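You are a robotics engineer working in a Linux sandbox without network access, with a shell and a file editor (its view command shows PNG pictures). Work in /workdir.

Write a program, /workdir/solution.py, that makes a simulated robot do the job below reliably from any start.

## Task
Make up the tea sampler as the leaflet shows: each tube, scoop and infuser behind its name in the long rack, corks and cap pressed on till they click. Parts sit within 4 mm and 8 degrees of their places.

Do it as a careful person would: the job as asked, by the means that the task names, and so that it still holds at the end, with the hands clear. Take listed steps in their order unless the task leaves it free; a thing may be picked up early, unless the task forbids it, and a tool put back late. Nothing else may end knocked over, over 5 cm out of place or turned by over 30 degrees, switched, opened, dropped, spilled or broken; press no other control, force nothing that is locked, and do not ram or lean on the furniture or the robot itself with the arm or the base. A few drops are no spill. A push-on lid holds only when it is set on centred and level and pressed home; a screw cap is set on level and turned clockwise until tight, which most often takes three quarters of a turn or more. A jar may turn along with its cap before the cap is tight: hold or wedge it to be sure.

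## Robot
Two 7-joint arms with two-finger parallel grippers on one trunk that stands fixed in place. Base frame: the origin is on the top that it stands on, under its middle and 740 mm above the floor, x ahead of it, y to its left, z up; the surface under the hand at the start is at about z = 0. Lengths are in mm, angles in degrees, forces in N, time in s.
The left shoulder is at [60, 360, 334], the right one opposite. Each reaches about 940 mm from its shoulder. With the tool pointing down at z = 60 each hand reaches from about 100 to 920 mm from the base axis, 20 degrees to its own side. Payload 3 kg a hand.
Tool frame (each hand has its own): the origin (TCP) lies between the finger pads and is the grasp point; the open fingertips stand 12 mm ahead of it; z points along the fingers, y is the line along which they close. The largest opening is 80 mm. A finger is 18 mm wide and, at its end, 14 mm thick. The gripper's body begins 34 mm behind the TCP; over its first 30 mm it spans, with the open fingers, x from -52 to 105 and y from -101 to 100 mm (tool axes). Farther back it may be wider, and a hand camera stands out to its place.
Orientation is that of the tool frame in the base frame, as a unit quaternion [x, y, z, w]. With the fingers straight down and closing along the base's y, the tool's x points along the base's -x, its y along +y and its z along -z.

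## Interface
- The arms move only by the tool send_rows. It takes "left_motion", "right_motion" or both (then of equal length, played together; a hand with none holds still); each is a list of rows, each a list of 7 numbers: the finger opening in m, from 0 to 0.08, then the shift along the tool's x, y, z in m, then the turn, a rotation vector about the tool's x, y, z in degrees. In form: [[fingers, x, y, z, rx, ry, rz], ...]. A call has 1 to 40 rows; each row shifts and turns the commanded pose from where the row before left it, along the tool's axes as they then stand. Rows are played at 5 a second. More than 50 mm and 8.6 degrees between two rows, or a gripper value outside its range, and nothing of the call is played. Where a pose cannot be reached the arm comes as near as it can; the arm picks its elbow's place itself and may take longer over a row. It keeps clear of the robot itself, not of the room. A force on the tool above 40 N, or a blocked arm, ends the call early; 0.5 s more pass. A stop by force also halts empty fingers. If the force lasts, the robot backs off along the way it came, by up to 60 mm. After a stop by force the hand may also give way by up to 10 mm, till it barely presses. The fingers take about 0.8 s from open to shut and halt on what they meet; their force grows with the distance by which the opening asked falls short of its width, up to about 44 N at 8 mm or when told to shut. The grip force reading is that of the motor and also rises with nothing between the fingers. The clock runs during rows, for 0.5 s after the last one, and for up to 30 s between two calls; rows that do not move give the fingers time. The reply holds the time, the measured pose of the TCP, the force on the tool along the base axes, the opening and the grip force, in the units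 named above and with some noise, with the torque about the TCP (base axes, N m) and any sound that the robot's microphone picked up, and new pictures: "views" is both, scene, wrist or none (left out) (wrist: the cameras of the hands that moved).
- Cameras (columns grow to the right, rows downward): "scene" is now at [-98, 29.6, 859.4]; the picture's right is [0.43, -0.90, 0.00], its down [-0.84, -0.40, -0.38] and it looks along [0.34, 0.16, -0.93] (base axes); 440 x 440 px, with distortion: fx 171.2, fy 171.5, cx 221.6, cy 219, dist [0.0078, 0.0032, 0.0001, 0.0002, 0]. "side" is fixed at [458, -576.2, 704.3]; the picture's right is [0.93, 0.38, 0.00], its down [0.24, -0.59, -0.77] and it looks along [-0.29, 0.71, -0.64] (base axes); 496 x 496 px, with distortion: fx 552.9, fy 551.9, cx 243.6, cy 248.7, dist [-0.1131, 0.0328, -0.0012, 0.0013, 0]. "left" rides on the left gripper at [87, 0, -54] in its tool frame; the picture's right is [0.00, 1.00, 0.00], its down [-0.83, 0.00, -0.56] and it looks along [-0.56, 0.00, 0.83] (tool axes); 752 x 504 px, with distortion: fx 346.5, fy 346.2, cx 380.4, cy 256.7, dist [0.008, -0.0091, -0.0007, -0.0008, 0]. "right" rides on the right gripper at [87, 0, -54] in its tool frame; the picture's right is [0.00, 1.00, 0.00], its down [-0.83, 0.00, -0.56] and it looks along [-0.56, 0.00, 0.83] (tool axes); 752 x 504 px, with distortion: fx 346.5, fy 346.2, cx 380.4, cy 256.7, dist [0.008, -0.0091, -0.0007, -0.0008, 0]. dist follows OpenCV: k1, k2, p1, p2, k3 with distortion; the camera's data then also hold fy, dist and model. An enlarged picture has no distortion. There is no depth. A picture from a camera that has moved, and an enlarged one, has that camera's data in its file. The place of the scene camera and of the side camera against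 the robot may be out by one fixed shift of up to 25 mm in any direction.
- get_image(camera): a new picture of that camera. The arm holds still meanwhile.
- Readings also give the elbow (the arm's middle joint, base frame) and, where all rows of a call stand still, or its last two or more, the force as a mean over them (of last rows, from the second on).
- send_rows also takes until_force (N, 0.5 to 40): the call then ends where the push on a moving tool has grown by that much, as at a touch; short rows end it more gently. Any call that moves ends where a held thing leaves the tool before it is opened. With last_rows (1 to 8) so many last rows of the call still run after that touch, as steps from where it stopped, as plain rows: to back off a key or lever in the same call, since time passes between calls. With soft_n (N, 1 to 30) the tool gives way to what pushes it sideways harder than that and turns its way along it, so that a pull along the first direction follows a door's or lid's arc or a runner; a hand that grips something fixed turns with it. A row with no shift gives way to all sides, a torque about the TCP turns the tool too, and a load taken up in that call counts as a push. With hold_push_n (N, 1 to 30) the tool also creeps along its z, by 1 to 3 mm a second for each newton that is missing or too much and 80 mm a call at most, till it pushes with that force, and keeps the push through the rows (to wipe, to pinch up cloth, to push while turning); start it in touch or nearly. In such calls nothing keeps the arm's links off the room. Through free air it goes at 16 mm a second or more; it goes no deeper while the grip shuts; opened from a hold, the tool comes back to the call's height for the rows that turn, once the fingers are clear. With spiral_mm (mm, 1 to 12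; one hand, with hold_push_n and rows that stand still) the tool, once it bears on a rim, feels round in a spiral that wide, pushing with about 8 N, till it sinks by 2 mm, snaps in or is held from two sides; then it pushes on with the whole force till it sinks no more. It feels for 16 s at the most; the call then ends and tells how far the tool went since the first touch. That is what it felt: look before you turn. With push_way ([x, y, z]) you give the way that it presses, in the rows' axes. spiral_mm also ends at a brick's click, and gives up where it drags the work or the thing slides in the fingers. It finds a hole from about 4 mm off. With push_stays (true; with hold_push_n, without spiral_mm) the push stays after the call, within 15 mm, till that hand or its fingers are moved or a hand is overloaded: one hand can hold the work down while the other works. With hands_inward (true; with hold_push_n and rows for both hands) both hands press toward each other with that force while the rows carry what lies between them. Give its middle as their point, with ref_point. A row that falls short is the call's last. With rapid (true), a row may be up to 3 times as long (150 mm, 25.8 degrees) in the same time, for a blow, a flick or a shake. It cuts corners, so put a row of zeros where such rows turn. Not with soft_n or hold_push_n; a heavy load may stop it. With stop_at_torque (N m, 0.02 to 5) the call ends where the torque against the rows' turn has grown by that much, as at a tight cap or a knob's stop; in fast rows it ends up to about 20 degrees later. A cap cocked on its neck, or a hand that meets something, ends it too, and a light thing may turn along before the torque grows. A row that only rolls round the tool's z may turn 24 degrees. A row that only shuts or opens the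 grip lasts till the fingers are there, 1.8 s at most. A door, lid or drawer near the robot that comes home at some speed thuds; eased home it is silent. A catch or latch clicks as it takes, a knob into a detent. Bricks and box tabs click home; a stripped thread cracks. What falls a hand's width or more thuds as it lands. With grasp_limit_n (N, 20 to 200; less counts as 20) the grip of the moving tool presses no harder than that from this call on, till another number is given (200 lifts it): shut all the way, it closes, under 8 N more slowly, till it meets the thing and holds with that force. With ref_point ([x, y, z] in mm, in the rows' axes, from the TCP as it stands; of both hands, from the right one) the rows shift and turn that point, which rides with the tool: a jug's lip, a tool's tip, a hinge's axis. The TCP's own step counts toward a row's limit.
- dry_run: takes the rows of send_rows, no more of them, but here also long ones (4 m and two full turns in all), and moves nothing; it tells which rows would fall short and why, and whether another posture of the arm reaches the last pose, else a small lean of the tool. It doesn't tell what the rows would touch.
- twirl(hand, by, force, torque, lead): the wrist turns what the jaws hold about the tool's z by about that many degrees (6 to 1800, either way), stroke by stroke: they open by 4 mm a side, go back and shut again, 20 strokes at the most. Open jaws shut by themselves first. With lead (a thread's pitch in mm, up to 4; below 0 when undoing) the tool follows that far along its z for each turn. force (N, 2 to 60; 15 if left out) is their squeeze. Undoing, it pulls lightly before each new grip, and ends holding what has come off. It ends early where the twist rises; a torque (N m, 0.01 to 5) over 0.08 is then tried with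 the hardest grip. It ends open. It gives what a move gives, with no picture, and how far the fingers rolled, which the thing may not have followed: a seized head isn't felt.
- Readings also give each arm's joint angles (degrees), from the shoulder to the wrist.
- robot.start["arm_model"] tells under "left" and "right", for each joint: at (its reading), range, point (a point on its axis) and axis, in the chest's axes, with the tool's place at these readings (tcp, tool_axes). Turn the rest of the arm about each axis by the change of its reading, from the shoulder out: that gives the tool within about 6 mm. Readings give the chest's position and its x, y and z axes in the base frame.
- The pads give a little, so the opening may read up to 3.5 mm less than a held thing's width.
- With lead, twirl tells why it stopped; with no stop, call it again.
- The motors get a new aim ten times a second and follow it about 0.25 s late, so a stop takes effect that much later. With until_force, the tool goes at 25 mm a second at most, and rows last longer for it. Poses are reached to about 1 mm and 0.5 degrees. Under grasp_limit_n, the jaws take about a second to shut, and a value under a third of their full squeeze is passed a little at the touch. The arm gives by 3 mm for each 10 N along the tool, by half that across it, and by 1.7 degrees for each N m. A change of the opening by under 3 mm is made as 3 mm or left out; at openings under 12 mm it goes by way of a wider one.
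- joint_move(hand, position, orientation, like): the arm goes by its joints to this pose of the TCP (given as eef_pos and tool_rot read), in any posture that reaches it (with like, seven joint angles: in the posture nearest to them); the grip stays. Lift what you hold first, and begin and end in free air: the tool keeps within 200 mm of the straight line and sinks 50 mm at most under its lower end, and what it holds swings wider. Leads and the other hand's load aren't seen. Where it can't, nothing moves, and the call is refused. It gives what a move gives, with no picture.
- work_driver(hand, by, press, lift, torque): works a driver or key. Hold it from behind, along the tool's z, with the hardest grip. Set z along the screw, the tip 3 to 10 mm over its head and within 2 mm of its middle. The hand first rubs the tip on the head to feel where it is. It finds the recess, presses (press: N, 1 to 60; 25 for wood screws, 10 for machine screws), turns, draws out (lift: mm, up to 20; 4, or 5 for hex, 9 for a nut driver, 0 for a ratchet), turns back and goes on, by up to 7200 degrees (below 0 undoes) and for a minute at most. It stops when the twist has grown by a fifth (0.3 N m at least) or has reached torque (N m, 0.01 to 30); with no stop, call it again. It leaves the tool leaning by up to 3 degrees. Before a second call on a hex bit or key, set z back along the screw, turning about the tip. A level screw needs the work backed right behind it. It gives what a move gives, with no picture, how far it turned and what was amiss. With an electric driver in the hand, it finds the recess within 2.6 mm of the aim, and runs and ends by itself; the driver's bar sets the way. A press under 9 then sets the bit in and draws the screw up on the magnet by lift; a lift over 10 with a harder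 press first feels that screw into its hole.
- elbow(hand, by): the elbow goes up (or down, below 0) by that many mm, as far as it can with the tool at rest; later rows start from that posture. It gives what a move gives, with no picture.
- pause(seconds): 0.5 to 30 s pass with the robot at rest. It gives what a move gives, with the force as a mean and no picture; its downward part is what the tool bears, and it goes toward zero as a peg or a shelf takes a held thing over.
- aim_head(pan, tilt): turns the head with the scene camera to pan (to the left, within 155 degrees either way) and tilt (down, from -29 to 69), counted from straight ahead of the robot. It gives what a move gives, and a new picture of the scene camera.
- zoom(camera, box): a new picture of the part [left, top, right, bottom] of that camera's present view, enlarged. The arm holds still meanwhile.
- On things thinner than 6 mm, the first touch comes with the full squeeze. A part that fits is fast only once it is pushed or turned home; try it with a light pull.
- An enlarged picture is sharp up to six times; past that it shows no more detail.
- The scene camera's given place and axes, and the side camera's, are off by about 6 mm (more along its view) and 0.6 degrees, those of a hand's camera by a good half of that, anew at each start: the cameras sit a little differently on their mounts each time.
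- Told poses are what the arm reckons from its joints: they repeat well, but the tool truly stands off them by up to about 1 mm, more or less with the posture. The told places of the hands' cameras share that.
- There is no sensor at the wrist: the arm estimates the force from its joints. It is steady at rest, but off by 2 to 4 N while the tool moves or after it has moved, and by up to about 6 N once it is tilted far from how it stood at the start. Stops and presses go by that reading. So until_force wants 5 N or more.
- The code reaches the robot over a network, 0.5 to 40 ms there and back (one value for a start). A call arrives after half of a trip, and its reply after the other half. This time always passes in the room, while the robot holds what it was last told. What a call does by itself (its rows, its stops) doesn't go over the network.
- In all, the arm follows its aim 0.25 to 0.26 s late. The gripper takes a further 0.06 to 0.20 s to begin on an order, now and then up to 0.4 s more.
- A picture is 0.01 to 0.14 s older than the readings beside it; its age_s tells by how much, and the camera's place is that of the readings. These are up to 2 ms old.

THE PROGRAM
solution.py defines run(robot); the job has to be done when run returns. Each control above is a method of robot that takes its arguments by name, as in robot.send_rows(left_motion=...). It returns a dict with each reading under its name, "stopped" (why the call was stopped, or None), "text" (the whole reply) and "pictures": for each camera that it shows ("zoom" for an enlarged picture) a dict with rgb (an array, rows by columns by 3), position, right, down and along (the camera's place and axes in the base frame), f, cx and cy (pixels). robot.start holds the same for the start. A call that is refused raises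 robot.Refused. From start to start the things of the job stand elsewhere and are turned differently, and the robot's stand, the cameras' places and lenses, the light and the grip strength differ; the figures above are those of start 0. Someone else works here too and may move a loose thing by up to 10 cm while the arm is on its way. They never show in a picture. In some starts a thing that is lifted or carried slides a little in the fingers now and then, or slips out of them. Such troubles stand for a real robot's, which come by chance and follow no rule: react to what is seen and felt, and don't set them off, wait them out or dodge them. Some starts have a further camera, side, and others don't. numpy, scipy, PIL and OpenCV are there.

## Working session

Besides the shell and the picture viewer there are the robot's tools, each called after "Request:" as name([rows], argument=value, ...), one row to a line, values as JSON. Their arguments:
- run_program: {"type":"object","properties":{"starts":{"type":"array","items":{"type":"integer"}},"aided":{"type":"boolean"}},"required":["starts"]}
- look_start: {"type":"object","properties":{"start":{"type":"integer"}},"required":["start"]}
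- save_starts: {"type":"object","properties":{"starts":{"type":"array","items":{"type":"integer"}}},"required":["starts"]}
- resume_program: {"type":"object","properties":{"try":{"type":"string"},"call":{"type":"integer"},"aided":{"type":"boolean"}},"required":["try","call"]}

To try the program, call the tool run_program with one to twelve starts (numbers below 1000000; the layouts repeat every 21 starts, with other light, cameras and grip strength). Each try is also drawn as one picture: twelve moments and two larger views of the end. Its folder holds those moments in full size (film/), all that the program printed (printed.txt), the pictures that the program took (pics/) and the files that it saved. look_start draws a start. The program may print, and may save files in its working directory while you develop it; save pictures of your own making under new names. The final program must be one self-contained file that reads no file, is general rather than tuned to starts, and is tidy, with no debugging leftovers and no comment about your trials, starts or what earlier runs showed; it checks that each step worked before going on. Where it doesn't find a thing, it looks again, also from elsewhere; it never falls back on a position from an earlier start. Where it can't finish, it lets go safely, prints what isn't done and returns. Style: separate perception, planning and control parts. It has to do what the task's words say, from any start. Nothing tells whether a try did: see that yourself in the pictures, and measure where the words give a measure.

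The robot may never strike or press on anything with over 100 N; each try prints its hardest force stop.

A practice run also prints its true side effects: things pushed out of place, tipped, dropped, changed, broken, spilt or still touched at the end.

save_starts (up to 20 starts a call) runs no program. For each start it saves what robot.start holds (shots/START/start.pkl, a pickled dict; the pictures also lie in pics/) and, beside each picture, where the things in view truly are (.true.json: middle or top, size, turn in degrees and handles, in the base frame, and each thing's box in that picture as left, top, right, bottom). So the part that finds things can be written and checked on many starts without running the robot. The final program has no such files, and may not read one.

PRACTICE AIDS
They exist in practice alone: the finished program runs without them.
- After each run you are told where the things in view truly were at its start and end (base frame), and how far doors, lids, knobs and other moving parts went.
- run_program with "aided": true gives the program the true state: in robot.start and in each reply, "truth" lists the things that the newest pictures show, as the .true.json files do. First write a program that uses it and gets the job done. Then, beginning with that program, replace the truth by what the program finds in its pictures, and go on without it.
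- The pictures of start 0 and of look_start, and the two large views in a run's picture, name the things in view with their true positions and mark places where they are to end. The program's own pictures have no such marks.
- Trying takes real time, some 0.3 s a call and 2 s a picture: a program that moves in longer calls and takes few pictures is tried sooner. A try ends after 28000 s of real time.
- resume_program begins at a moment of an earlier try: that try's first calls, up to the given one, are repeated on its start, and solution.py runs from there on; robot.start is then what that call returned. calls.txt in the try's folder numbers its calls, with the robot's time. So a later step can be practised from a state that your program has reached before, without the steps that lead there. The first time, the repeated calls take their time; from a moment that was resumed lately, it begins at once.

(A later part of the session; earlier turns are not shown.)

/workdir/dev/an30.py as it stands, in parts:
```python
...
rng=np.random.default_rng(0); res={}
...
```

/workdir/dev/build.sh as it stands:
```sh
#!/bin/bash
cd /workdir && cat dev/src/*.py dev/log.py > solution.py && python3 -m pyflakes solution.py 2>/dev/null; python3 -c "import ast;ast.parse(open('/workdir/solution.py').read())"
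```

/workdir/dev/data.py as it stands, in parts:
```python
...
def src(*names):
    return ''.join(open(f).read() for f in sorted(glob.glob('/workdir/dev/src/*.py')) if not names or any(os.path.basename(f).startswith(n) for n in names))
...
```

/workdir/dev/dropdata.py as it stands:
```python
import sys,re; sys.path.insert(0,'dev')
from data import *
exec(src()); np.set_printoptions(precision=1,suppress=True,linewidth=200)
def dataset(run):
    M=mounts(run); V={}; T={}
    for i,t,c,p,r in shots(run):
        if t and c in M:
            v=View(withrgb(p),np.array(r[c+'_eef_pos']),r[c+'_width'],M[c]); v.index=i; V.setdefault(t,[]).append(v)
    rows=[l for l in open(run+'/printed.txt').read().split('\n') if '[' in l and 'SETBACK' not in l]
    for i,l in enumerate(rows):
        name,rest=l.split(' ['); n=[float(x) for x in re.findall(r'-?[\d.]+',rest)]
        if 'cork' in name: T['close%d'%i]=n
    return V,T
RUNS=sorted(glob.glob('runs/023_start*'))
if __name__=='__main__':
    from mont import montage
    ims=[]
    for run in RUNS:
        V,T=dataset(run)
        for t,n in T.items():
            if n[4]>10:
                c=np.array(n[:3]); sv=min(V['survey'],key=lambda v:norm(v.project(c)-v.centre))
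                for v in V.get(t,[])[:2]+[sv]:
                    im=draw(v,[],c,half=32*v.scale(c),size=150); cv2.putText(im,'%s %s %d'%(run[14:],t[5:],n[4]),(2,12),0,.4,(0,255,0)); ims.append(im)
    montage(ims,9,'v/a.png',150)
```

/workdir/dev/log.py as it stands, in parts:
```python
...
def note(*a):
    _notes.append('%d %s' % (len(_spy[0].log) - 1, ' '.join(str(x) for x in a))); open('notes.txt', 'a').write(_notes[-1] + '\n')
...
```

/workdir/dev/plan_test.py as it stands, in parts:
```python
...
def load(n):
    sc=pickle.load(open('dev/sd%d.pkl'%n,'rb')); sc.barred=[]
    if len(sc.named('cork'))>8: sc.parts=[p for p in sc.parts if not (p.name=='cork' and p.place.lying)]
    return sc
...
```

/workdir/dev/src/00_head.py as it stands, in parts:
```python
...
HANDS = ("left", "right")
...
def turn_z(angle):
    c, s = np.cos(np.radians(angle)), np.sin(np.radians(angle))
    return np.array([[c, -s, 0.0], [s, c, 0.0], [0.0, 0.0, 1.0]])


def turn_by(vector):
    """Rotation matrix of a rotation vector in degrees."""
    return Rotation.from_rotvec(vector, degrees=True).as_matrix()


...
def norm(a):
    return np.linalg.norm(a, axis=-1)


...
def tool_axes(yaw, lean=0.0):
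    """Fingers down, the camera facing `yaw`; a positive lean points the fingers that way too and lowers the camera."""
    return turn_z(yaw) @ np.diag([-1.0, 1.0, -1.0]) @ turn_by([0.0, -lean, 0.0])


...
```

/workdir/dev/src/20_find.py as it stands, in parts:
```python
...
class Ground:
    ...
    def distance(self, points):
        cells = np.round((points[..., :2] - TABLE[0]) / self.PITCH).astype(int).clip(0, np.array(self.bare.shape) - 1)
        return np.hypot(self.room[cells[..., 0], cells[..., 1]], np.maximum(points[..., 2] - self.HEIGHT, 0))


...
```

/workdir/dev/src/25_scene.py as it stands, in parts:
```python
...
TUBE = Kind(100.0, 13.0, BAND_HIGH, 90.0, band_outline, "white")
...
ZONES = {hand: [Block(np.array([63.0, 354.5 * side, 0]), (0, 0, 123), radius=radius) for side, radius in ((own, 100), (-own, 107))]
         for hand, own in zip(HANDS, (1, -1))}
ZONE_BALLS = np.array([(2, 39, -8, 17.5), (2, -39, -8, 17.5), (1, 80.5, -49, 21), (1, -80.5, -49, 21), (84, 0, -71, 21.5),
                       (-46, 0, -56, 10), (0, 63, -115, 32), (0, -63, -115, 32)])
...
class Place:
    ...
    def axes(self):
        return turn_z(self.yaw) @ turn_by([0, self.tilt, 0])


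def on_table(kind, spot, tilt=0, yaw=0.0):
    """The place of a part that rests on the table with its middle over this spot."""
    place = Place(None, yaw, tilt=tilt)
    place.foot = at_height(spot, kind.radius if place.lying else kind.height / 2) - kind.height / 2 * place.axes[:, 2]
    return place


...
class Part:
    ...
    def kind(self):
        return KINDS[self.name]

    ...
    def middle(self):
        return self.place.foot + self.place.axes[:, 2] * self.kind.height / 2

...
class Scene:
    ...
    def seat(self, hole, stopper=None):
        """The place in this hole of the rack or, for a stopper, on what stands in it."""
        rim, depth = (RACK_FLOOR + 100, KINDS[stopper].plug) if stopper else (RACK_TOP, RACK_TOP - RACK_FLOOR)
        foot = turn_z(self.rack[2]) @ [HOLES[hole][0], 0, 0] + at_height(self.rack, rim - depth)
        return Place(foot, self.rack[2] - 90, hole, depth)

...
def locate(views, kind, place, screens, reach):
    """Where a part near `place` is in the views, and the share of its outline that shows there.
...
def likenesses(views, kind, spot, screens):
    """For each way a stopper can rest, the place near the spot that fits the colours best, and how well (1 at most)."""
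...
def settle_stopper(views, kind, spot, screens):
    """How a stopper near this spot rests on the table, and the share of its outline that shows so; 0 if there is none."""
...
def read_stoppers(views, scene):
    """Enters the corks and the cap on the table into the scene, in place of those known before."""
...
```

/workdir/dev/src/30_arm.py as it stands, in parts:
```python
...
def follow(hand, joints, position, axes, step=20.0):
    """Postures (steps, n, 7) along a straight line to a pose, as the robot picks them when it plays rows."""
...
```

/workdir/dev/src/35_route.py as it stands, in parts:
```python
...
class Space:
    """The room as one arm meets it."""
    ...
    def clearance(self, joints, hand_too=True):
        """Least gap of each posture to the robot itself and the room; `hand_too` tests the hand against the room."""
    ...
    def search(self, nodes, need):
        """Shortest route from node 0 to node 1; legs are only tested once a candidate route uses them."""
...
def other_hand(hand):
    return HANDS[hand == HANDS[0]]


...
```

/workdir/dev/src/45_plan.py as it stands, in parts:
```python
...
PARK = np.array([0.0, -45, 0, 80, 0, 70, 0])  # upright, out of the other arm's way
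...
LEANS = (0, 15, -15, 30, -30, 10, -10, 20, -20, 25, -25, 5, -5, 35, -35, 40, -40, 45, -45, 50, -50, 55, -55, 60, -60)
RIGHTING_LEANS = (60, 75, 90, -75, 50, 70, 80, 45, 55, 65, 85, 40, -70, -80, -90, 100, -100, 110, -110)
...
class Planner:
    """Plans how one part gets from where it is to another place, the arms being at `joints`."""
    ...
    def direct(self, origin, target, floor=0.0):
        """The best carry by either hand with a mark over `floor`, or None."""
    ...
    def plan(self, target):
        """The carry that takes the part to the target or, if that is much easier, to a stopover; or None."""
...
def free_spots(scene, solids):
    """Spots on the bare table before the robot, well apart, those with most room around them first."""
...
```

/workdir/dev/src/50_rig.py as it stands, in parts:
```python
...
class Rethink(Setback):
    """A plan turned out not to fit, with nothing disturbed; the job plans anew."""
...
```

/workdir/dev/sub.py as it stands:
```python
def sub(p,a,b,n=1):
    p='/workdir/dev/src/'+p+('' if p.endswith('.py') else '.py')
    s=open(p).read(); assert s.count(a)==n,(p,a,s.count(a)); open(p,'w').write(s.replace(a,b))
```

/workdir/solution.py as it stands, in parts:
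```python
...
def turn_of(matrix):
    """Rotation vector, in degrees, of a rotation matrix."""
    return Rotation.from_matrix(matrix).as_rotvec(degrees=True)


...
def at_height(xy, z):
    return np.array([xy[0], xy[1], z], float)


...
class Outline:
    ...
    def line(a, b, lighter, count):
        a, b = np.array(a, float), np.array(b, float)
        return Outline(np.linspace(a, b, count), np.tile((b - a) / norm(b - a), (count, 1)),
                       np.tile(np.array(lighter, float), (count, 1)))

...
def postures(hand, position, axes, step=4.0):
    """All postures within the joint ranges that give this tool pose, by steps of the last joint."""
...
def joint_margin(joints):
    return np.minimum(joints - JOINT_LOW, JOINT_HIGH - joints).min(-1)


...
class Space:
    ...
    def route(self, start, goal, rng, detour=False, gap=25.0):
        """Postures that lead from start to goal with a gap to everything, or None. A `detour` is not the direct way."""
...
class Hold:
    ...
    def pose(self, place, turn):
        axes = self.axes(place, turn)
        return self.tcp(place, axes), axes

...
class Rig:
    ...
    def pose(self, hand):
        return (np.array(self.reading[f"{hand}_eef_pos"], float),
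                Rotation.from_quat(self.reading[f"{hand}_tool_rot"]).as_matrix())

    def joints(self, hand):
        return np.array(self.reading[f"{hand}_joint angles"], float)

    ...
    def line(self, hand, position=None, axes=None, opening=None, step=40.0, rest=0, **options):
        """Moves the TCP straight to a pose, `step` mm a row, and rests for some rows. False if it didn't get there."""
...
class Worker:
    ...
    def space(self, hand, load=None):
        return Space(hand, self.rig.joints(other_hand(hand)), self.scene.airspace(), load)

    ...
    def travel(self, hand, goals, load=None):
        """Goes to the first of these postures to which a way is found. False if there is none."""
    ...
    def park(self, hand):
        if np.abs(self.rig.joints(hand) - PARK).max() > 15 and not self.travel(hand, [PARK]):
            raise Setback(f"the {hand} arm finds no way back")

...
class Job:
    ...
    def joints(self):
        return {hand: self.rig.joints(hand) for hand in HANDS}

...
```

```bash
cd /workdir && export OMP_NUM_THREADS=1 && python3 - <<'E'
import sys; sys.path.insert(0,'dev')
from sub import sub
sub('25_scene','''        return turn_z(self.yaw) @ turn_by([0, self.tilt, 0])
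''','''        return turn_z(self.yaw) @ turn_by([0, self.tilt, 0])

    def points_like(self, other):
        return self.axes[:, 2] @ other.axes[:, 2] > 0.9
''')
sub('25_scene','''def settle_stopper(views, kind, spot, screens):
    """How a stopper near this spot rests on the table, and the share of its outline that shows so; 0 if there is none."""
    guesses = likenesses(views, kind, spot, screens)
''','''def settle_stopper(views, kind, spot, screens, expected=None):
    """How a stopper near this spot rests on the table, and the share of its outline that shows so; 0 if there is none."""
    guesses = [(place, likeness + 0.12 * bool(expected and place.points_like(expected)))
               for place, likeness in likenesses(views, kind, spot, screens)]
''')
sub('60_skills','''        before = locate(views, stopper.kind, stopper.place, screens, 2.0)[1]
        if before < 0.7:
            place, support = settle_stopper(views, stopper.kind, stopper.middle, screens)
            note("lie", round(before, 2), round(support, 2), place)
            if support > max(before + 0.1, 0.6):
                stopper.place = place
                raise Rethink(f"the {stopper.name} lies otherwise")
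''','''        place, support = settle_stopper(views, stopper.kind, stopper.middle, screens, stopper.place)
        note("lie", round(support, 2), place.tilt, round(place.yaw))
        if support > 0.6 and not place.points_like(stopper.place):
            stopper.place = place
            raise Rethink(f"the {stopper.name} lies otherwise")
''')
sub('45_plan','''TIP_HOLDS = ''','''FLIPPING_LEANS, SHORT_OF_LEVEL = (135, -160, 130, -155), 22.0  # a stopper on its head is laid down; it falls the last bit
TIP_HOLDS = ''')
sub('45_plan','''    The lean counts from the vertical or, if the hand is `righting` a part that lies, from the part's axis.''','''    The lean counts from the vertical or, if the hand is `righting` a toppled part by a quarter turn, from the part's axis.''')
sub('45_plan','''        self.askew = place.lying and not righting
''','''        self.askew, self.flipping = place.tilt > 0 and not righting, place.tilt == 180 and righting
''')
sub('45_plan','''        return (place.axes if self.righting else turn_z(place.yaw)) @ tool_axes(turn, self.lean)
''','''        tilt = place.tilt * self.righting + SHORT_OF_LEVEL * (self.flipping and place.lying)
        return replace(place, tilt=tilt).axes @ tool_axes(turn, self.lean)
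''')
sub('45_plan','''        best = None
        for holds in self.holds(origin, origin.lying and not target.lying, not target.hole):
''','''        best, turn = None, origin.tilt - target.tilt
        for holds in self.holds(origin, turn > 0, not target.hole) if turn < 180 else []:
''')
sub('45_plan','''self.part.kind.plug and not place.lying else TIP_HOLDS[:1]:
            for lean in RIGHTING_LEANS if righting else LEANS:''','''self.part.kind.plug and not place.tilt else TIP_HOLDS[:1]:
            for lean in (RIGHTING_LEANS if place.lying else FLIPPING_LEANS) if righting else LEANS:''')
sub('45_plan','''            if part.place.lying:
                return [on_table''','''            if part.place.tilt:
                return [on_table''')
sub('70_job','p.place.lying','p.place.tilt')
sub('70_job','for _ in range(4):','for _ in range(5):')
E
sh dev/build.sh; cat dev/plan_test.py; cat > dev/an52.py <<'E'
import sys,time; sys.path.insert(0,'dev')
from dropdata import *
import dropdata; dropdata.note=lambda *a: None
D=pickle.load(open('dev/drop_sc.pkl','rb'))
for run in RUNS[int(sys.argv[1])::2]:
    V,T=dataset(run); sc=D[run]; read_stoppers(V['survey']+V['survey2'],sc)
    for p in sc.parts:
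        if p.kind is TUBE: p.place=sc.seat(p.name)
    for p in sc.parts:
        if p.place.tilt:
            if p.name=='cap':
                sc.parts=[q for q in sc.parts if q.name!='infuser']+[Part('infuser',sc.seat('infuser'))]
            t0=time.time(); c=Planner(sc,p,{h:PARK for h in HANDS}).plan(sc.seat('rose' if p.name=='cork' else 'infuser',p.name))
            print(run[14:],p.name,p.middle[:2].round(),p.place.tilt,round(p.place.yaw),'->',c and (c.target.hole,c.hold.key[:2],round(c.mark,2)),round(time.time()-t0),flush=True)
E
(timeout 570 python3 dev/an52.py 0 > /tmp/o1 2>&1 & timeout 570 python3 dev/an52.py 1 > /tmp/o2 2>&1; wait; cat /tmp/o1 /tmp/o2 | sed 's/np.float64//')
```

```text
import sys,time; sys.path.insert(0,'dev')
from data import *
exec(src()); np.set_printoptions(precision=2,suppress=True,linewidth=200)
def load(n):
    sc=pickle.load(open('dev/sd%d.pkl'%n,'rb')); sc.barred=[]
    if len(sc.named('cork'))>8: sc.parts=[p for p in sc.parts if not (p.name=='cork' and p.place.lying)]
    return sc
def sim(n):
    sc=load(n); J={h:PARK for h in HANDS}; out=[]; t0=time.time()
    def do(part,c,end):
        h=c.hold.hand; J[other_hand(h)]=PARK; J[h]=c.put.hover; part.place=c.target
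        out.append('%s%s%s%s%s'%(part.name[:2] if part.name!='cork' else 'k',h[0].upper(),c.hold.lean or '',c.hold.tip if c.hold.tip[0] else '','' if c.mark>=.5 else '(%.2f)'%c.mark)+end)
    def move(part,target):
        for k in range(3):
            c=Planner(sc,part,J).plan(target)
            if not c or c.mark<.13: pickle.dump((sc,part,target),open('/tmp/hard_%d_%s_%d.pkl'%(n%21,part.name,len(out)),'wb'))
            if not c: out.append('%s NONE'%part.name[:5]); part.place=target; return
            do(part,c,'' if c.target is target else '>')
            if c.target is target: return
    for part in [p for p in sc.parts if p.kind.plug]:
        c=early_carry(sc,part,J)
        if c: do(part,c,'!')
    for t in TEAS: move(sc.named(t)[0],sc.seat(t))
    corks=sc.named('cork'); D=norm(np.array([c.middle for c in corks])[:,None]-[sc.seat(t).foot for t in TEAS])**2
    for i,j in sorted(zip(*linear_sum_assignment(D)),key=lambda p:p[1]): move(corks[i],sc.seat(TEAS[j],'cork'))
    for t in ('scoop','infuser'): move(sc.named(t)[0],sc.seat(t))
    move(sc.named('cap')[0],sc.seat('infuser','cap'))
    print(n%21,round(time.time()-t0),' '.join(o for o in out if any(c in o for c in '(!>N')),flush=True)
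if __name__=='__main__':
  for n in map(int,sys.argv[1:]): sim(n)
1 cork [133. 237.] 90 53 -> (None, ('left', -40), (0.15)) 11
1 cork [398. -80.] 180 0 -> None 3
1 cap [  75. -235.] 90 275 -> None 13
11 cork [374. 552.] 90 44 -> ('rose', ('left', 75), (0.45)) 3
11 cork [440.  -0.] 180 0 -> (None, ('left', 135), (0.55)) 3
11 cork [456. 527.] 90 24 -> (None, ('left', 15), (0.51)) 2
11 cork [450. 411.] 90 1 -> (None, ('left', 20), (0.53)) 5
11 cap [225. 118.] 90 102 -> (None, ('left', 25), (0.04)) 17
11 cork [ 17. 237.] 180 0 -> (None, ('left', 130), (0.04)) 4
2 cork [165.  72.] 90 245 -> ('rose', ('left', 75), (0.57)) 1
2 cork [ 110. -243.] 90 103 -> ('rose', ('right', 40), (0.36)) 1
2 cap [ 132. -109.] 180 0 -> None 21
5 cork [373.  66.] 90 17 -> ('rose', ('right', 60), (0.56)) 1
5 cork [414. 282.] 90 219 -> ('rose', ('left', 60), (0.56)) 1
5 cap [  92. -153.] 90 318 -> (None, ('left', 15), (0.57)) 13
5 cork [385. 244.] 90 34 -> ('rose', ('left', 75), (0.57)) 1
10 cork [138. -75.] 90 10 -> ('rose', ('right', 60), (0.56)) 1
10 cork [ 533. -274.] 180 0 -> (None, ('right', 135), (0.57)) 5
10 cork [ 82. -74.] 90 227 -> (None, ('left', -15), (0.54)) 23
10 cork [  39. -119.] 90 204 -> (None, ('left', -10), (0.56)) 12
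14 cork [442. 182.] 180 0 -> (None, ('left', -155), (0.5)) 8
14 cap [ 142. -186.] 90 190 -> (None, ('left', -35), (0.57)) 50
3 cork [396. 200.] 90 132 -> ('rose', ('left', 75), (0.55)) 0
9 cork [396. 220.] 90 217 -> ('rose', ('left', 75), (0.57)) 1
9 cork [454. -42.] 90 72 -> (None, ('right', 0), (0.57)) 4
9 cork [432.  58.] 180 0 -> (None, ('right', -155), (0.5)) 3
9 cap [194. -17.] 90 291 -> ('infuser', ('left', -75), (0.57)) 3
9 cork [439. 448.] 90 41 -> (None, ('left', 0), (0.57)) 2
9 cork [362. 374.] 180 0 -> (None, ('left', -155), (0.5)) 2
```

```bash
cd /workdir && export OMP_NUM_THREADS=1; cat dev/slips.py; python3 dev/slips.py 15 | cut -c1-150 | tail -40
```

```text
import pickle,glob,re,numpy as np,sys
n=0
for run in sorted(glob.glob('runs/0*_start*')):
    try: log=pickle.load(open(run+'/log.pkl','rb')); notes=open(run+'/notes.txt').read().split('\n')
    except Exception: continue
    if not any('CARRY' in l for l in notes) or int(run[5:8])<int(sys.argv[1]): continue
    n+=1; grip=None
    for i,(name,k,r,t) in enumerate(log):
        if 'left the tool' in (r.get('stopped') or ''):
            h='left' if 'left hand' in r['stopped'] else 'right'
            C=[l for l in notes if re.match(r'\d+ (CARRY|EARLY)',l) and int(l.split()[0])<=i]
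            g=[int(l.split()[0]) for l in notes if re.match(r'\d+ grip',l) and int(l.split()[0])<=i][-1]; rg=log[g][2]
            print(run[5:],i,name[:5],C[-1].split()[2],'carry#',len(C),'rise',round(r[h+'_eef_pos'][2]-rg[h+'_eef_pos'][2]),'dxy',round(np.linalg.norm(np.subtract(r[h+'_eef_pos'],rg[h+'_eef_pos'])[:2])),'dt',round(r['time_s']-rg['time_s'],1),r.get('heard'))
print(n,'runs')
017_start44 427 send_ cork carry# 13 rise 108 dxy 1 dt 2.3 None
017_start49 398 send_ cork carry# 13 rise 50 dxy 0 dt 1.4 None
018_start63 209 send_ cornflower carry# 7 rise 49 dxy 0 dt 1.2 None
018_start74 113 send_ rose carry# 3 rise 49 dxy 1 dt 1.3 None
018_start74 176 send_ chamomile carry# 5 rise 50 dxy 0 dt 1.2 None
018_start74 205 send_ chamomile carry# 6 rise 49 dxy 0 dt 1.3 None
020_start69 140 send_ lavender carry# 4 rise 50 dxy 1 dt 1.3 None
020_start83 604 joint cork carry# 20 rise 160 dxy 45 dt 24.3 thud
022_start103 391 joint cork carry# 13 rise 150 dxy 1 dt 3.4 thud
022_start96 295 send_ cork carry# 12 rise 150 dxy 0 dt 3.0 thud
022_start96 567 send_ cork carry# 18 rise 103 dxy 1 dt 2.3 None
022_start96 743 joint cork carry# 22 rise 159 dxy 110 dt 4.4 thud
022_start97 77 send_ rose carry# 2 rise 45 dxy 1 dt 1.2 None
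43 runs
```

```bash
cd /workdir && export OMP_NUM_THREADS=1 && python3 - <<'E'
import sys; sys.path.insert(0,'dev')
from sub import sub
sub('45_plan','''                best, to_beat = first, min(first.mark, second.mark) + 0.1
        return best
''','''                best, to_beat = first, min(first.mark, second.mark) + 0.1
        if self.part.place.tilt == 180:
            for spot in free_spots(self.scene, self.solids)[:3]:
                best = best or self.direct(self.part.place, on_table(self.part.kind, spot, 180))
        return best
''')
E
grep -v "route\|feel\|press\|see \|rack \|grip" runs/022_start90/notes.txt | tail -12 | cut -c1-330; echo; grep -B3 -A1 "SHORT" runs/022_start96/notes.txt | cut -c1-330; cat dev/why6.py; cat dev/top.py | head -30
```

```text
513 SETBACK ('cork', 'cinnamon') no cork found that can be brought to its place
530 again 19 [([184.0, -204.0, 13.0], False), ([170.0, -347.0, 13.0], False)]
530 SETBACK ('cork', 'cinnamon') no cork found that can be brought to its place
547 again 19 [([170.0, -347.0, 13.0], False), ([184.0, -204.0, 13.0], False)]
547 SETBACK ('cork', 'cinnamon') no cork found that can be brought to its place
564 again 19 [([184.0, -204.0, 13.0], False), ([170.0, -348.0, 13.0], False)]
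564 SETBACK ('cork', 'cinnamon') no cork found that can be brought to its place
581 again 19 [([184.0, -204.0, 13.0], False), ([170.0, -348.0, 13.0], False)]
581 SETBACK ('cork', 'cinnamon') no cork found that can be brought to its place
598 again 19 [([184.0, -204.0, 13.0], False), ([170.0, -348.0, 13.0], False)]
598 SETBACK ('cork', 'cinnamon') no cork found that can be brought to its place
600 real 1644 cpu 223

247 CARRY cork [168. 398.  -0.] to mint ('left', -55, False, (0, 0)) 12.0 150.0 0.07 1.0 0.0
247 route left 1
249 see cork [-0.3 -0.2  0.1] 0.92
250 SHORT ["left hand would fall short: row 12 (row 12: the arm would meet the robot's body; short by 6.0 mm and 0.0 degrees; no clear posture reaches the last pose from here; it does with the tool turned by [-8."]
250 SETBACK ('cork', 'mint') out of reach
250 CARRY cork [168. 398.  -0.] to mint ('left', -55, False, (0, 0)) 39.0 -135.0 0.04 1.0 0.0
250 route left 1
252 see cork [0.3 0.2 0.1] 1.0
253 SHORT ["left hand would fall short: row 3, 4, 5, 6, 7, 8, 9, 10, 11 (row 3: the arm would meet the robot's body; short by 7.0 mm and 0.0 degrees; no clear posture reaches the last pose from here; it does with"]
253 SETBACK ('cork', 'mint') out of reach
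import sys,time; sys.path.insert(0,'dev')
from data import *
exec(src()); np.set_printoptions(precision=1,suppress=True,linewidth=200)
n=int(sys.argv[1]); c={27:(170,-348),33:(168,398)}[n]
sc=pickle.load(open('dev/sd%d.pkl'%n,'rb')); sc.barred=[]
for t in TEAS: sc.named(t)[0].place=sc.seat(t)
p=min(sc.named('cork'),key=lambda p:norm(p.middle[:2]-c)); print(p.middle)
P=Planner(sc,p,{h:PARK for h in HANDS}); solids=[b for b in P.solids if b.distance(p.middle)<260]
BODY=np.concatenate([HAND_BODY,skin((-52, -28), (-19, 19), (-82, -42), 3)])
for hand in HANDS:
 for side in (0,-10,10,-20,20):
  for tip in ((0,0),(4,3),(4,9),(8,4)):
    R=[]
    for l in range(-72,40,2):
        H=Hold(hand,p.kind,p.place,l,False,tip); T=np.arange(-60,60,2.)+(180 if l>0 else 0); A=np.array([H.axes(p.place,t) for t in T]); tcp=H.tcp(p.place,A)+side*A[:,:,1]
        Z=ZONE_BALLS[:,:3]@A.swapaxes(1,2)+tcp[:,None]
        zz=ZONES[hand][(hand=='left')!=(c[1]>0)].distance(Z)-ZONE_BALLS[:,3]; ok=zz.min(1)>-8
        if not ok.any(): continue
        T,A,tcp,zz=T[ok],A[ok],tcp[ok],zz[ok]
        B=BODY@A.swapaxes(1,2)+tcp[:,None]
        g=np.c_[zz.min(1),least_distance(B,solids),least_distance(B,[sc.ground])]
        m=np.minimum(g[:,0],g[:,1:].min(1)-1)
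        for i in np.argsort(-m)[:3]:
            if m[i]<-3: continue
            Q=postures(hand,tcp[i],A[i])
            if len(Q):
                sp=Space(hand,PARK,P.solids); cs=sp.comfort(Q[None],False); q=Q[cs.argmax()]
                if cs.max()>0: R.append((round(m[i],1),l,T[i],g[i],zz[i].argmin(),round(cs.max(),2),sp.clearance(q,False).round(),q.round()))
    for r in sorted(R,key=lambda r:-min(r[0],r[5]*20))[:1]: print(hand,side,tip,*r,flush=True)
import sys; sys.path.insert(0,'dev')
from data import *
exec(src()); np.set_printoptions(precision=0,suppress=True,linewidth=200)
ims=[]
for n,c in ((27,(170,-348)),(33,(168,398))):
    sc=pickle.load(open('dev/sd%d.pkl'%n,'rb')); sc.barred=[]
    for t in TEAS: sc.named(t)[0].place=sc.seat(t)
    g=np.stack(np.meshgrid(np.arange(220,-220,-.6)+c[0],np.arange(220,-220,-.6)+c[1],indexing='ij'),-1)
    im=np.full(g.shape[:2]+(3,),255,np.uint8)
    for z,col in ((3,200),(20,150),(60,90),(100,0)):
        P=np.concatenate([g,np.full(g.shape[:2]+(1,),z)],-1)
        d=np.min([b.distance(P) for b in sc.solids()[1:]+ROBOT_BLOCKS],0); im[d<0]=col
    P[...,2]=20; im[(sc.ground.distance(P)<0)&(im[...,0]==255)]=(200,255,200)
    d=np.min([z.distance(P) for z in ZONES['left' if c[1]>0 else 'right']],0); im[np.abs(d)<.6]=(0,0,255)
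    ims.append(im); print([(b.centre,b.half,np.degrees(np.arctan2(b.axes[1,0],b.axes[0,0])).round()) for b in sc.stands],STAND_TOP)
cv2.imwrite('v/a.png',np.hstack(ims))
```

```bash
cd /workdir && export OMP_NUM_THREADS=1 && grep -n "SHORT\|CARRY cork \[ *170\|EARLY" runs/022_start90/notes.txt | cut -c1-260; python3 - <<'E'
import pickle
for run in ('runs/022_start90','runs/022_start96'):
    log=pickle.load(open(run+'/log.pkl','rb'))
    for i,(n,k,r,t) in enumerate(log):
        if n=='dry_run' and 'fall short' in r['text']: print(i,r['text'][:600])
E
python3 dev/top.py
```

```text
208:506 CARRY cork [ 170. -347.   -0.] to None ('right', -55, False, (4, 9)) -3.0 -60.0 0.05 1.0 1.0
212:513 SHORT ["right hand would fall short: row 4, 5, 6, 7, 8, 9, 10, 11 (row 4: the arm would meet the robot's body; short by 5.0 mm and 0.0 degrees; no clear posture reaches the last pose from here)"]
513 right hand would fall short: row 4, 5, 6, 7, 8, 9, 10, 11 (row 4: the arm would meet the robot's body; short by 5.0 mm and 0.0 degrees; no clear posture reaches the last pose from here)
250 left hand would fall short: row 12 (row 12: the arm would meet the robot's body; short by 6.0 mm and 0.0 degrees; no clear posture reaches the last pose from here; it does with the tool turned by [-8.0, -2.0, 12.0] degrees about the base axes)
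253 left hand would fall short: row 3, 4, 5, 6, 7, 8, 9, 10, 11 (row 3: the arm would meet the robot's body; short by 7.0 mm and 0.0 degrees; no clear posture reaches the last pose from here; it does with the tool turned by [-2.0, 12.0, -9.0] degrees about the base axes)
[(array([ 306.4, -293. ,    0. ]), (57, 82, 25.0), np.float64(-3.0)), (array([365.6, 336.2,   0. ]), (57, 82, 25.0), np.float64(9.0))] 25.0
[(array([ 320.2, -211.1,    0. ]), (57, 82, 25.0), np.float64(13.0)), (array([355.5, 459.7,   0. ]), (57, 82, 25.0), np.float64(-26.0))] 25.0
```

View /workdir/v/a.png

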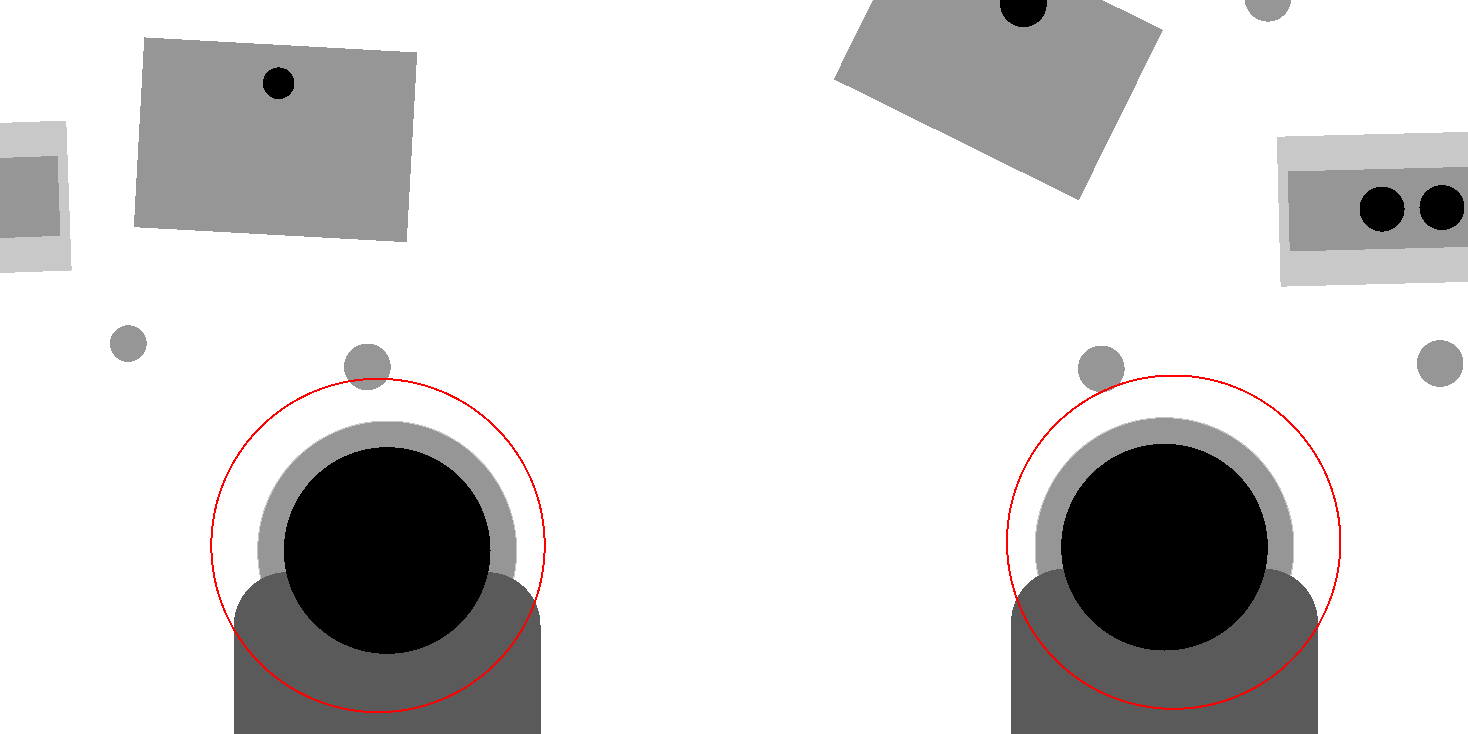

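```bash
cd /workdir && export OMP_NUM_THREADS=1 && cat > dev/an53.py <<'E'
import sys; sys.path.insert(0,'dev')
from data import *
exec(src()); np.set_printoptions(precision=1,suppress=True,linewidth=200)
for run in sorted(glob.glob('runs/0[12]*_start*')):
    if not os.path.exists(run+'/log.pkl') or int(run[5:8]) in (21,) or int(run[5:8])<15: continue
    log=pickle.load(open(run+'/log.pkl','rb')); last=None
    for i,(n,k,r,t) in enumerate(log):
        if n=='dry_run' and last:
            h=list(k)[0][:-7]; rows=np.array(k[h+'_motion']); p=np.array(last[h+'_eef_pos']); A=Rotation.from_quat(last[h+'_tool_rot']).as_matrix(); q=np.array(last[h+'_joint angles'])
            if min(norm(p[:2]-[63,354]),norm(p[:2]-[63,-354]))>170 and 'fall short' not in r['text']: continue
            out=[]
            for row in rows:
                p=p+A@row[1:4]*1000; A=A@turn_by(row[4:]); q=follow(h,q,p,A)[-1,0]
                z=np.min([zz.distance(ZONE_BALLS[:,:3]@A.T+p)-ZONE_BALLS[:,3] for zz in ZONES[h]],0); sp=Space(h,last[other_hand(h)+'_joint angles'],[])
                out.append((z.min(),z.argmin(),sp.clearance(q,False)[0],z))
            bad='fall short' in r['text']
            if bad or min(o[0] for o in out)<6:
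                import re; j=int(re.search(r'\(row (\d+)',r['text']).group(1))-1 if bad else int(np.argmin([o[0] for o in out]))
                print(run[5:],i,'BAD' if bad else 'ok',j,'/',len(rows),out[j][3],'arm',round(out[j][2]),p.round(),q.round() if bad else '')
        elif 'left_eef_pos' in r: last=r
E
python3 dev/an53.py | cut -c1-200; sed -n 1,60p dev/probe2.py
```

```text
017_start42 67 ok 3 / 4 [ 25.   13.8  58.6  39.9 112.    4.6  68.   55.1] arm 37 [ 98. 226.  30.] 
017_start45 43 ok 9 / 10 [  0.1  32.8  16.1  71.5 104.6   7.3  44.9  81.7] arm 39 [160. 266.  81.] 
017_start45 46 ok 0 / 4 [  1.5  34.   17.5  72.7 106.    5.1  39.6  77.5] arm 39 [161. 265.  30.] 
017_start46 324 ok 9 / 10 [ 20.8   7.4  55.1  32.9 106.2   1.5  70.1  55.3] arm 39 [135. 249.  77.] 
017_start46 327 ok 0 / 4 [ 21.    7.9  55.3  33.5 106.6  -0.8  65.2  50.3] arm 39 [135. 249.  26.] 
017_start46 386 ok 10 / 11 [ 35.3   0.6  74.5  15.4 105.5   8.4  83.   43.5] arm 40 [ 87. 224.  76.] 
017_start46 389 ok 3 / 4 [ 36.    1.2  75.3  15.9 106.1   6.8  77.6  36.3] arm 34 [ 87. 223.  27.] 
017_start52 243 ok 9 / 10 [ 10.5  41.7  16.5  72.7 108.2   0.8  32.6  72.3] arm 28 [143. 236.  76.] 
017_start52 246 ok 0 / 4 [ 12.   42.6  18.1  73.2 109.5   0.2  26.2  66.6] arm 34 [143. 235.  26.] 
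017_start52 559 BAD 8 / 11 [-2.4 41.3 -2.9 76.1 97.1  1.9 22.7 76.6] arm 21 [ 149. -248.   72.] [ 43.  41.  36. 113. -15.  33. -80.]
017_start52 563 BAD 9 / 11 [40.8 -2.5 76.1 -2.1 97.8  0.9 75.1 21.1] arm 25 [ 148. -248.   71.] [ 64.  33.  15. 122. -19.  12.   1.]
017_start52 566 BAD 11 / 12 [40.3 -3.1 74.6 -3.9 96.1 -2.8 69.8 14.4] arm 19 [ 148. -248.   72.] [ 66.  33.  13. 122. -15.  12.  -2.]
017_start52 569 BAD 11 / 12 [40.3 -3.1 74.6 -3.9 96.1 -2.8 69.8 14.4] arm 19 [ 148. -248.   72.] [ 66.  33.  13. 122. -15.  12.  -2.]
017_start52 572 BAD 11 / 12 [40.3 -3.1 74.6 -3.9 96.1 -2.8 69.8 14.4] arm 19 [ 148. -248.   72.] [ 66.  33.  13. 122. -15.  12.  -2.]
017_start52 575 BAD 11 / 12 [40.3 -3.1 74.6 -3.9 96.1 -2.8 69.8 14.4] arm 19 [ 148. -248.   72.] [ 66.  33.  13. 122. -15.  12.  -2.]
017_start52 578 BAD 11 / 12 [40.3 -3.1 74.6 -3.9 96.1 -2.8 69.8 14.4] arm 19 [ 148. -248.   72.] [ 66.  33.  13. 122. -15.  12.  -2.]
017_start52 581 BAD 11 / 12 [40.3 -3.1 74.6 -3.9 96.1 -2.8 69.8 14.4] arm 19 [ 148. -248.   72.] [ 66.  33.  13. 122. -15.  12.  -2.]
017_start52 584 BAD 11 / 12 [40.3 -3.1 74.6 -3.9 96.1 -2.8 69.8 14.4] arm 19 [ 148. -248.   72.] [ 66.  33.  13. 122. -15.  12.  -2.]
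017_start52 587 BAD 11 / 12 [40.3 -3.1 74.6 -3.9 96.1 -2.8 69.8 14.4] arm 19 [ 148. -248.   72.] [ 66.  33.  13. 122. -15.  12.  -2.]
017_start52 590 BAD 11 / 12 [40.3 -3.1 74.6 -3.9 96.1 -2.8 69.8 14.4] arm 19 [ 148. -248.   72.] [ 66.  33.  13. 122. -15.  12.  -2.]
017_start53 45 BAD 9 / 10 [-2.2 37.1  3.2 72.6 99.4 -0.7 25.6 73.4] arm 31 [134. 241.  77.] [ 79.  30.   4. 127.   6.   3. -13.]
017_start53 49 BAD 12 / 13 [-2.9 36.4  2.7 72.  98.8 -1.3 25.2 72.9] arm 31 [134. 242.  76.] [ 78.  30.   5. 127.   4.   3. -12.]
017_start53 52 BAD 12 / 13 [-2.8 36.4  2.8 72.  98.9 -1.3 25.3 72.9] arm 31 [134. 242.  76.] [ 78.  30.   5. 127.   4.   3. -12.]
017_start53 55 BAD 12 / 13 [-2.8 36.4  2.8 72.  98.9 -1.3 25.3 72.9] arm 31 [134. 242.  76.] [ 78.  30.   5. 127.   4.   3. -12.]
017_start53 58 BAD 12 / 13 [-2.8 36.4  2.8 72.  98.9 -1.3 25.3 72.9] arm 31 [134. 242.  76.] [ 78.  30.   5. 127.   4.   3. -12.]
017_start53 61 BAD 12 / 13 [-2.8 36.4  2.8 72.  98.9 -1.3 25.3 72.9] arm 31 [134. 242.  76.] [ 78.  30.   5. 127.   4.   3. -12.]
017_start53 64 BAD 12 / 13 [-2.8 36.4  2.8 72.  98.9 -1.3 25.3 72.9] arm 31 [134. 242.  76.] [ 78.  30.   5. 127.   4.   3. -12.]
017_start53 67 BAD 12 / 13 [-2.8 36.4  2.8 72.  98.9 -1.3 25.3 72.9] arm 31 [134. 242.  76.] [ 78.  30.   5. 127.   4.   3. -12.]
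017_start53 70 BAD 12 / 13 [-2.8 36.4  2.8 72.  98.9 -1.3 25.3 72.9] arm 31 [134. 242.  76.] [ 78.  30.   5. 127.   4.   3. -12.]
017_start53 73 BAD 12 / 13 [-2.8 36.4  2.8 72.  98.9 -1.3 25.3 72.9] arm 31 [134. 242.  76.] [ 78.  30.   5. 127.   4.   3. -12.]
017_start53 76 BAD 12 / 13 [-2.8 36.4  2.8 72.  98.9 -1.3 25.3 72.9] arm 31 [134. 242.  76.] [ 78.  30.   5. 127.   4.   3. -12.]
017_start55 321 ok 10 / 11 [ 33.3   3.5  71.3  20.9 107.5   7.6  81.2  47.4] arm 20 [ 97. 226.  76.] 
017_start55 324 ok 3 / 4 [ 34.3   4.3  72.5  21.5 108.3   6.5  76.4  40.8] arm 36 [ 97. 225.  27.] 
017_start61 42 ok 11 / 12 [ 1.6  0.3 46.2 44.2  9.8 69.1 79.7 78.5] arm 31 [ 129. -261.   75.] 
017_start61 45 ok 3 / 4 [ 1.7  0.1 46.4 44.  -4.2 69.  79.  77.6] arm 34 [ 128. -261.   25.] 
017_start61 517 ok 10 / 11 [ 13.9  41.8  21.6  71.7 110.9   1.5  36.4  71.8] arm 25 [207. 357.  75.] 
017_start61 520 ok 3 / 4 [ 14.1  41.9  21.8  71.8 111.1   0.2  25.5  62.8] arm 29 [207. 357.  25.] 
018_start63 43 ok 10 / 11 [ 22.2  11.5  55.9  37.9 109.4   5.1  72.6  60.6] arm 34 [ 98. 229.  79.] 
018_start63 47 ok 3 / 4 [ 24.7  14.   58.1  40.2 112.    4.3  67.5  55.1] arm 38 [ 98. 226.  30.] 
018_start63 372 ok 5 / 10 [ 40.3   5.1  82.5  23.3 110.5  26.6 100.5  62.5] arm 45 [ 16. 224.  77.] 
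018_start63 606 ok 4 / 5 [  2.9  67.1   3.7 115.7  52.5  86.6  54.3 125.7] arm 44 [211. 344. 104.] 
020_start66 50 ok 10 / 11 [  0.6  30.1  18.8  68.2 104.5   5.7  46.5  79.4] arm 39 [159. 268.  80.] 
020_start66 54 ok 3 / 4 [  1.4  30.7  19.6  68.8 105.2   3.   38.7  72.7] arm 38 [160. 267.  30.] 
020_start69 317 ok 3 / 4 [29.2  7.8 75.5 42.2  5.7 86.5 99.3 78.1] arm 28 [141. 255.  27.] 
020_start76 319 ok 10 / 11 [ 33.9   4.1  72.   21.4 108.    8.5  82.1  48.2] arm 40 [ 97. 225.  76.] 
020_start76 323 ok 3 / 4 [ 34.7   4.5  72.8  21.7 108.6   6.7  76.4  40.9] arm 38 [ 97. 225.  26.] 
020_start82 49 ok 3 / 4 [ 8.5  7.2 53.  51.2  2.7 76.  85.8 84.7] arm 42 [ 128. -261.   25.] 
020_start82 517 ok 9 / 10 [  6.1  47.1   5.9  80.6 105.2   4.8  25.1  77.7] arm 28 [207. 356.  76.] 
020_start82 521 ok 3 / 4 [  6.3  47.6   5.9  81.2 105.4   3.9  12.7  69.1] arm 27 [207. 356.  26.] 
022_start103 46 ok 3 / 4 [ 8.9  7.7 53.5 51.6  3.4 76.4 86.4 85.2] arm 43 [ 128. -261.   25.] 
022_start103 538 ok 10 / 11 [  6.3  47.8   5.8  81.4 105.4   5.3  24.7  78.1] arm 27 [208. 356.  75.] 
022_start103 542 ok 3 / 4 [  6.7  47.7   6.4  81.2 105.7   3.9  13.   68.9] arm 27 [208. 356.  26.] 
022_start90 513 BAD 3 / 11 [ 14.4   6.5  64.9  53.4  61.2  75.3 105.8  98.9] arm 34 [ 175. -348.   86.] [ 14.   3. -12. 169.   5.  63.  -0.]
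022_start96 250 BAD 11 / 12 [13.5  0.2 60.6 40.7 16.3 74.4 90.6 78.2] arm 33 [167. 398.  76.] [-13.   5.  -3. 169.  -3.  61.  -1.]
022_start96 253 BAD 2 / 11 [  1.8  20.7  45.   73.   61.4  75.3  93.4 110.2] arm 27 [168. 399.  76.] [  8.   7. -36. 169.  13.  61.  -3.]
022_start96 260 ok 3 / 4 [ 6.3  7.8 50.3 52.4  1.9 75.1 83.7 85. ] arm 36 [167. 398.  26.] 
023_start10 82 ok 3 / 4 [ 68.1  15.9 103.8   5.5 114.4  24.   89.   15.5] arm 39 [ 118. -203.   25.] 
023_start11 157 ok 3 / 4 [ 74.1  14.1 116.4   5.8 116.1  39.6 109.7  31.4] arm 51 [ 25. 196.  27.] 
def run(robot):
    job=Job(robot); g=job.rig; w=job.worker; rng=np.random.default_rng(int(abs(g.pose('left')[0][1])*10)); out=[]
    for h in HANDS:
        p=g.pose(h)[0]; g.line(h,np.array([min(p[0],500),p[1],380]))
    for h in HANDS:
        w.park(other_hand(h)); s=1 if h=='left' else -1; sp=w.space(h); bare=Space(h,g.joints(other_hand(h)),[]); done=0
        while done<16:
            b=rng.uniform(-110,110); r=rng.uniform(220,380); p=at_height(np.array([60,360*s])+r*turn_z(b)[:2,0],rng.uniform(190,330))
            Q=postures(h,p,tool_axes(rng.uniform(-180,180),rng.uniform(-65,45)))
            if not len(Q): continue
            Q=Q[(sp.clearance(Q)>35)&(joint_margin(Q)>10)]
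            if not len(Q): continue
            q=Q[rng.integers(len(Q))]
            if not sp.route(g.joints(h),q,rng): continue
            try:
                if not w.travel(h,[q]): continue
            except Setback as e: print(e); continue
            done+=1; p0,A0=g.aim[h]; q0=g.joints(h); n=0
            for k in range(400):
                if n>=22: break
                q1=np.clip(q0+rng.normal(size=7)*[20,20,20,14,30,30,30],JOINT_LOW,JOINT_HIGH); p1,A1=tool_pose(h,q1)
                if p1[2]<10 or bare.clearance(q1)[0]>15: continue
                turn=turn_of(A1@A0.T); fine=[q0]
                for i in range(1,41): fine.append(follow(h,fine[-1],p0+(p1-p0)*i/40,turn_by(turn*i/40)@A0)[-1,0])
                fine=np.array(fine)
                if joint_margin(fine).min()<2 or bare.clearance(fine).min()>12 or np.abs(np.diff(fine,axis=0)).max()>8: continue
                n+=1; g.opening[h]=op=rng.choice([10.,36.,80.])
                t=turn_of(A0.T@A1); rows=[[op/1000,*(np.r_[(p1-p0)@A0@turn_by(t*i/40)/1000,t]/40).tolist()] for i in range(40)]
                try: r=robot._r.dry_run(**{h+'_motion':rows})
                except robot.Refused as e: print(e); continue
                out.append((h,g.joints(other_hand(h)),fine,op,r['text']))
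            g.opening[h]=80.
            import pickle; pickle.dump(out,open('probe.pkl','wb'))
    print(len(out))
```

```bash
cd /workdir && export OMP_NUM_THREADS=1 && cat > dev/probe3.py <<'E'
def run(robot):
    job=Job(robot); g=job.rig; w=job.worker; rng=np.random.default_rng(int(abs(g.pose('left')[0][1])*10)); out=[]
    for h in HANDS:
        p=g.pose(h)[0]; g.line(h,np.array([min(p[0],500),p[1],380]))
    for h in HANDS:
        w.park(other_hand(h)); s=1 if h=='left' else -1; sp=w.space(h); done=0
        while done<10:
            b=rng.uniform(-30,30); r=rng.uniform(170,230); p=at_height(np.array([60,360*s])+r*turn_z(b)[:2,0],rng.uniform(185,240))
            Q=postures(h,p,tool_axes(b+rng.uniform(-25,25),rng.uniform(-70,-45)),1.)
            if not len(Q): continue
            Q=Q[(sp.clearance(Q)>30)&(joint_margin(Q)>5)]
            if not len(Q): continue
            q=Q[rng.integers(len(Q))]
            if not sp.route(g.joints(h),q,rng): continue
            try:
                if not w.travel(h,[q]): continue
            except Setback as e: print(e); continue
            done+=1; p0,A0=g.aim[h]; q0=g.joints(h)
            for k in range(25):
                b1=b+rng.normal()*10; p1=at_height(np.array([60,360*s])+rng.uniform(40,110)*turn_z(b1)[:2,0],rng.uniform(0,230)); A1=tool_axes(b1+rng.uniform(-25,25),rng.uniform(-70,-40))
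                turn=turn_of(A1@A0.T); fine=[q0]
                for i in range(1,41): fine.append(follow(h,fine[-1],p0+(p1-p0)*i/40,turn_by(turn*i/40)@A0)[-1,0])
                op=rng.choice([10.,38.,80.]); t=turn_of(A0.T@A1); rows=[[op/1000,*(np.r_[(p1-p0)@A0@turn_by(t*i/40)/1000,t]/40).tolist()] for i in range(40)]
                try: r=robot._r.dry_run(**{h+'_motion':rows})
                except robot.Refused as e: print(e); continue
                out.append((h,g.joints(other_hand(h)),np.array(fine),op,r['text']))
            import pickle; pickle.dump(out,open('probe.pkl','wb'))
    print(len(out))
E
cat dev/src/*.py dev/probe3.py dev/log.py > solution.py
```

```text
(no output)
```

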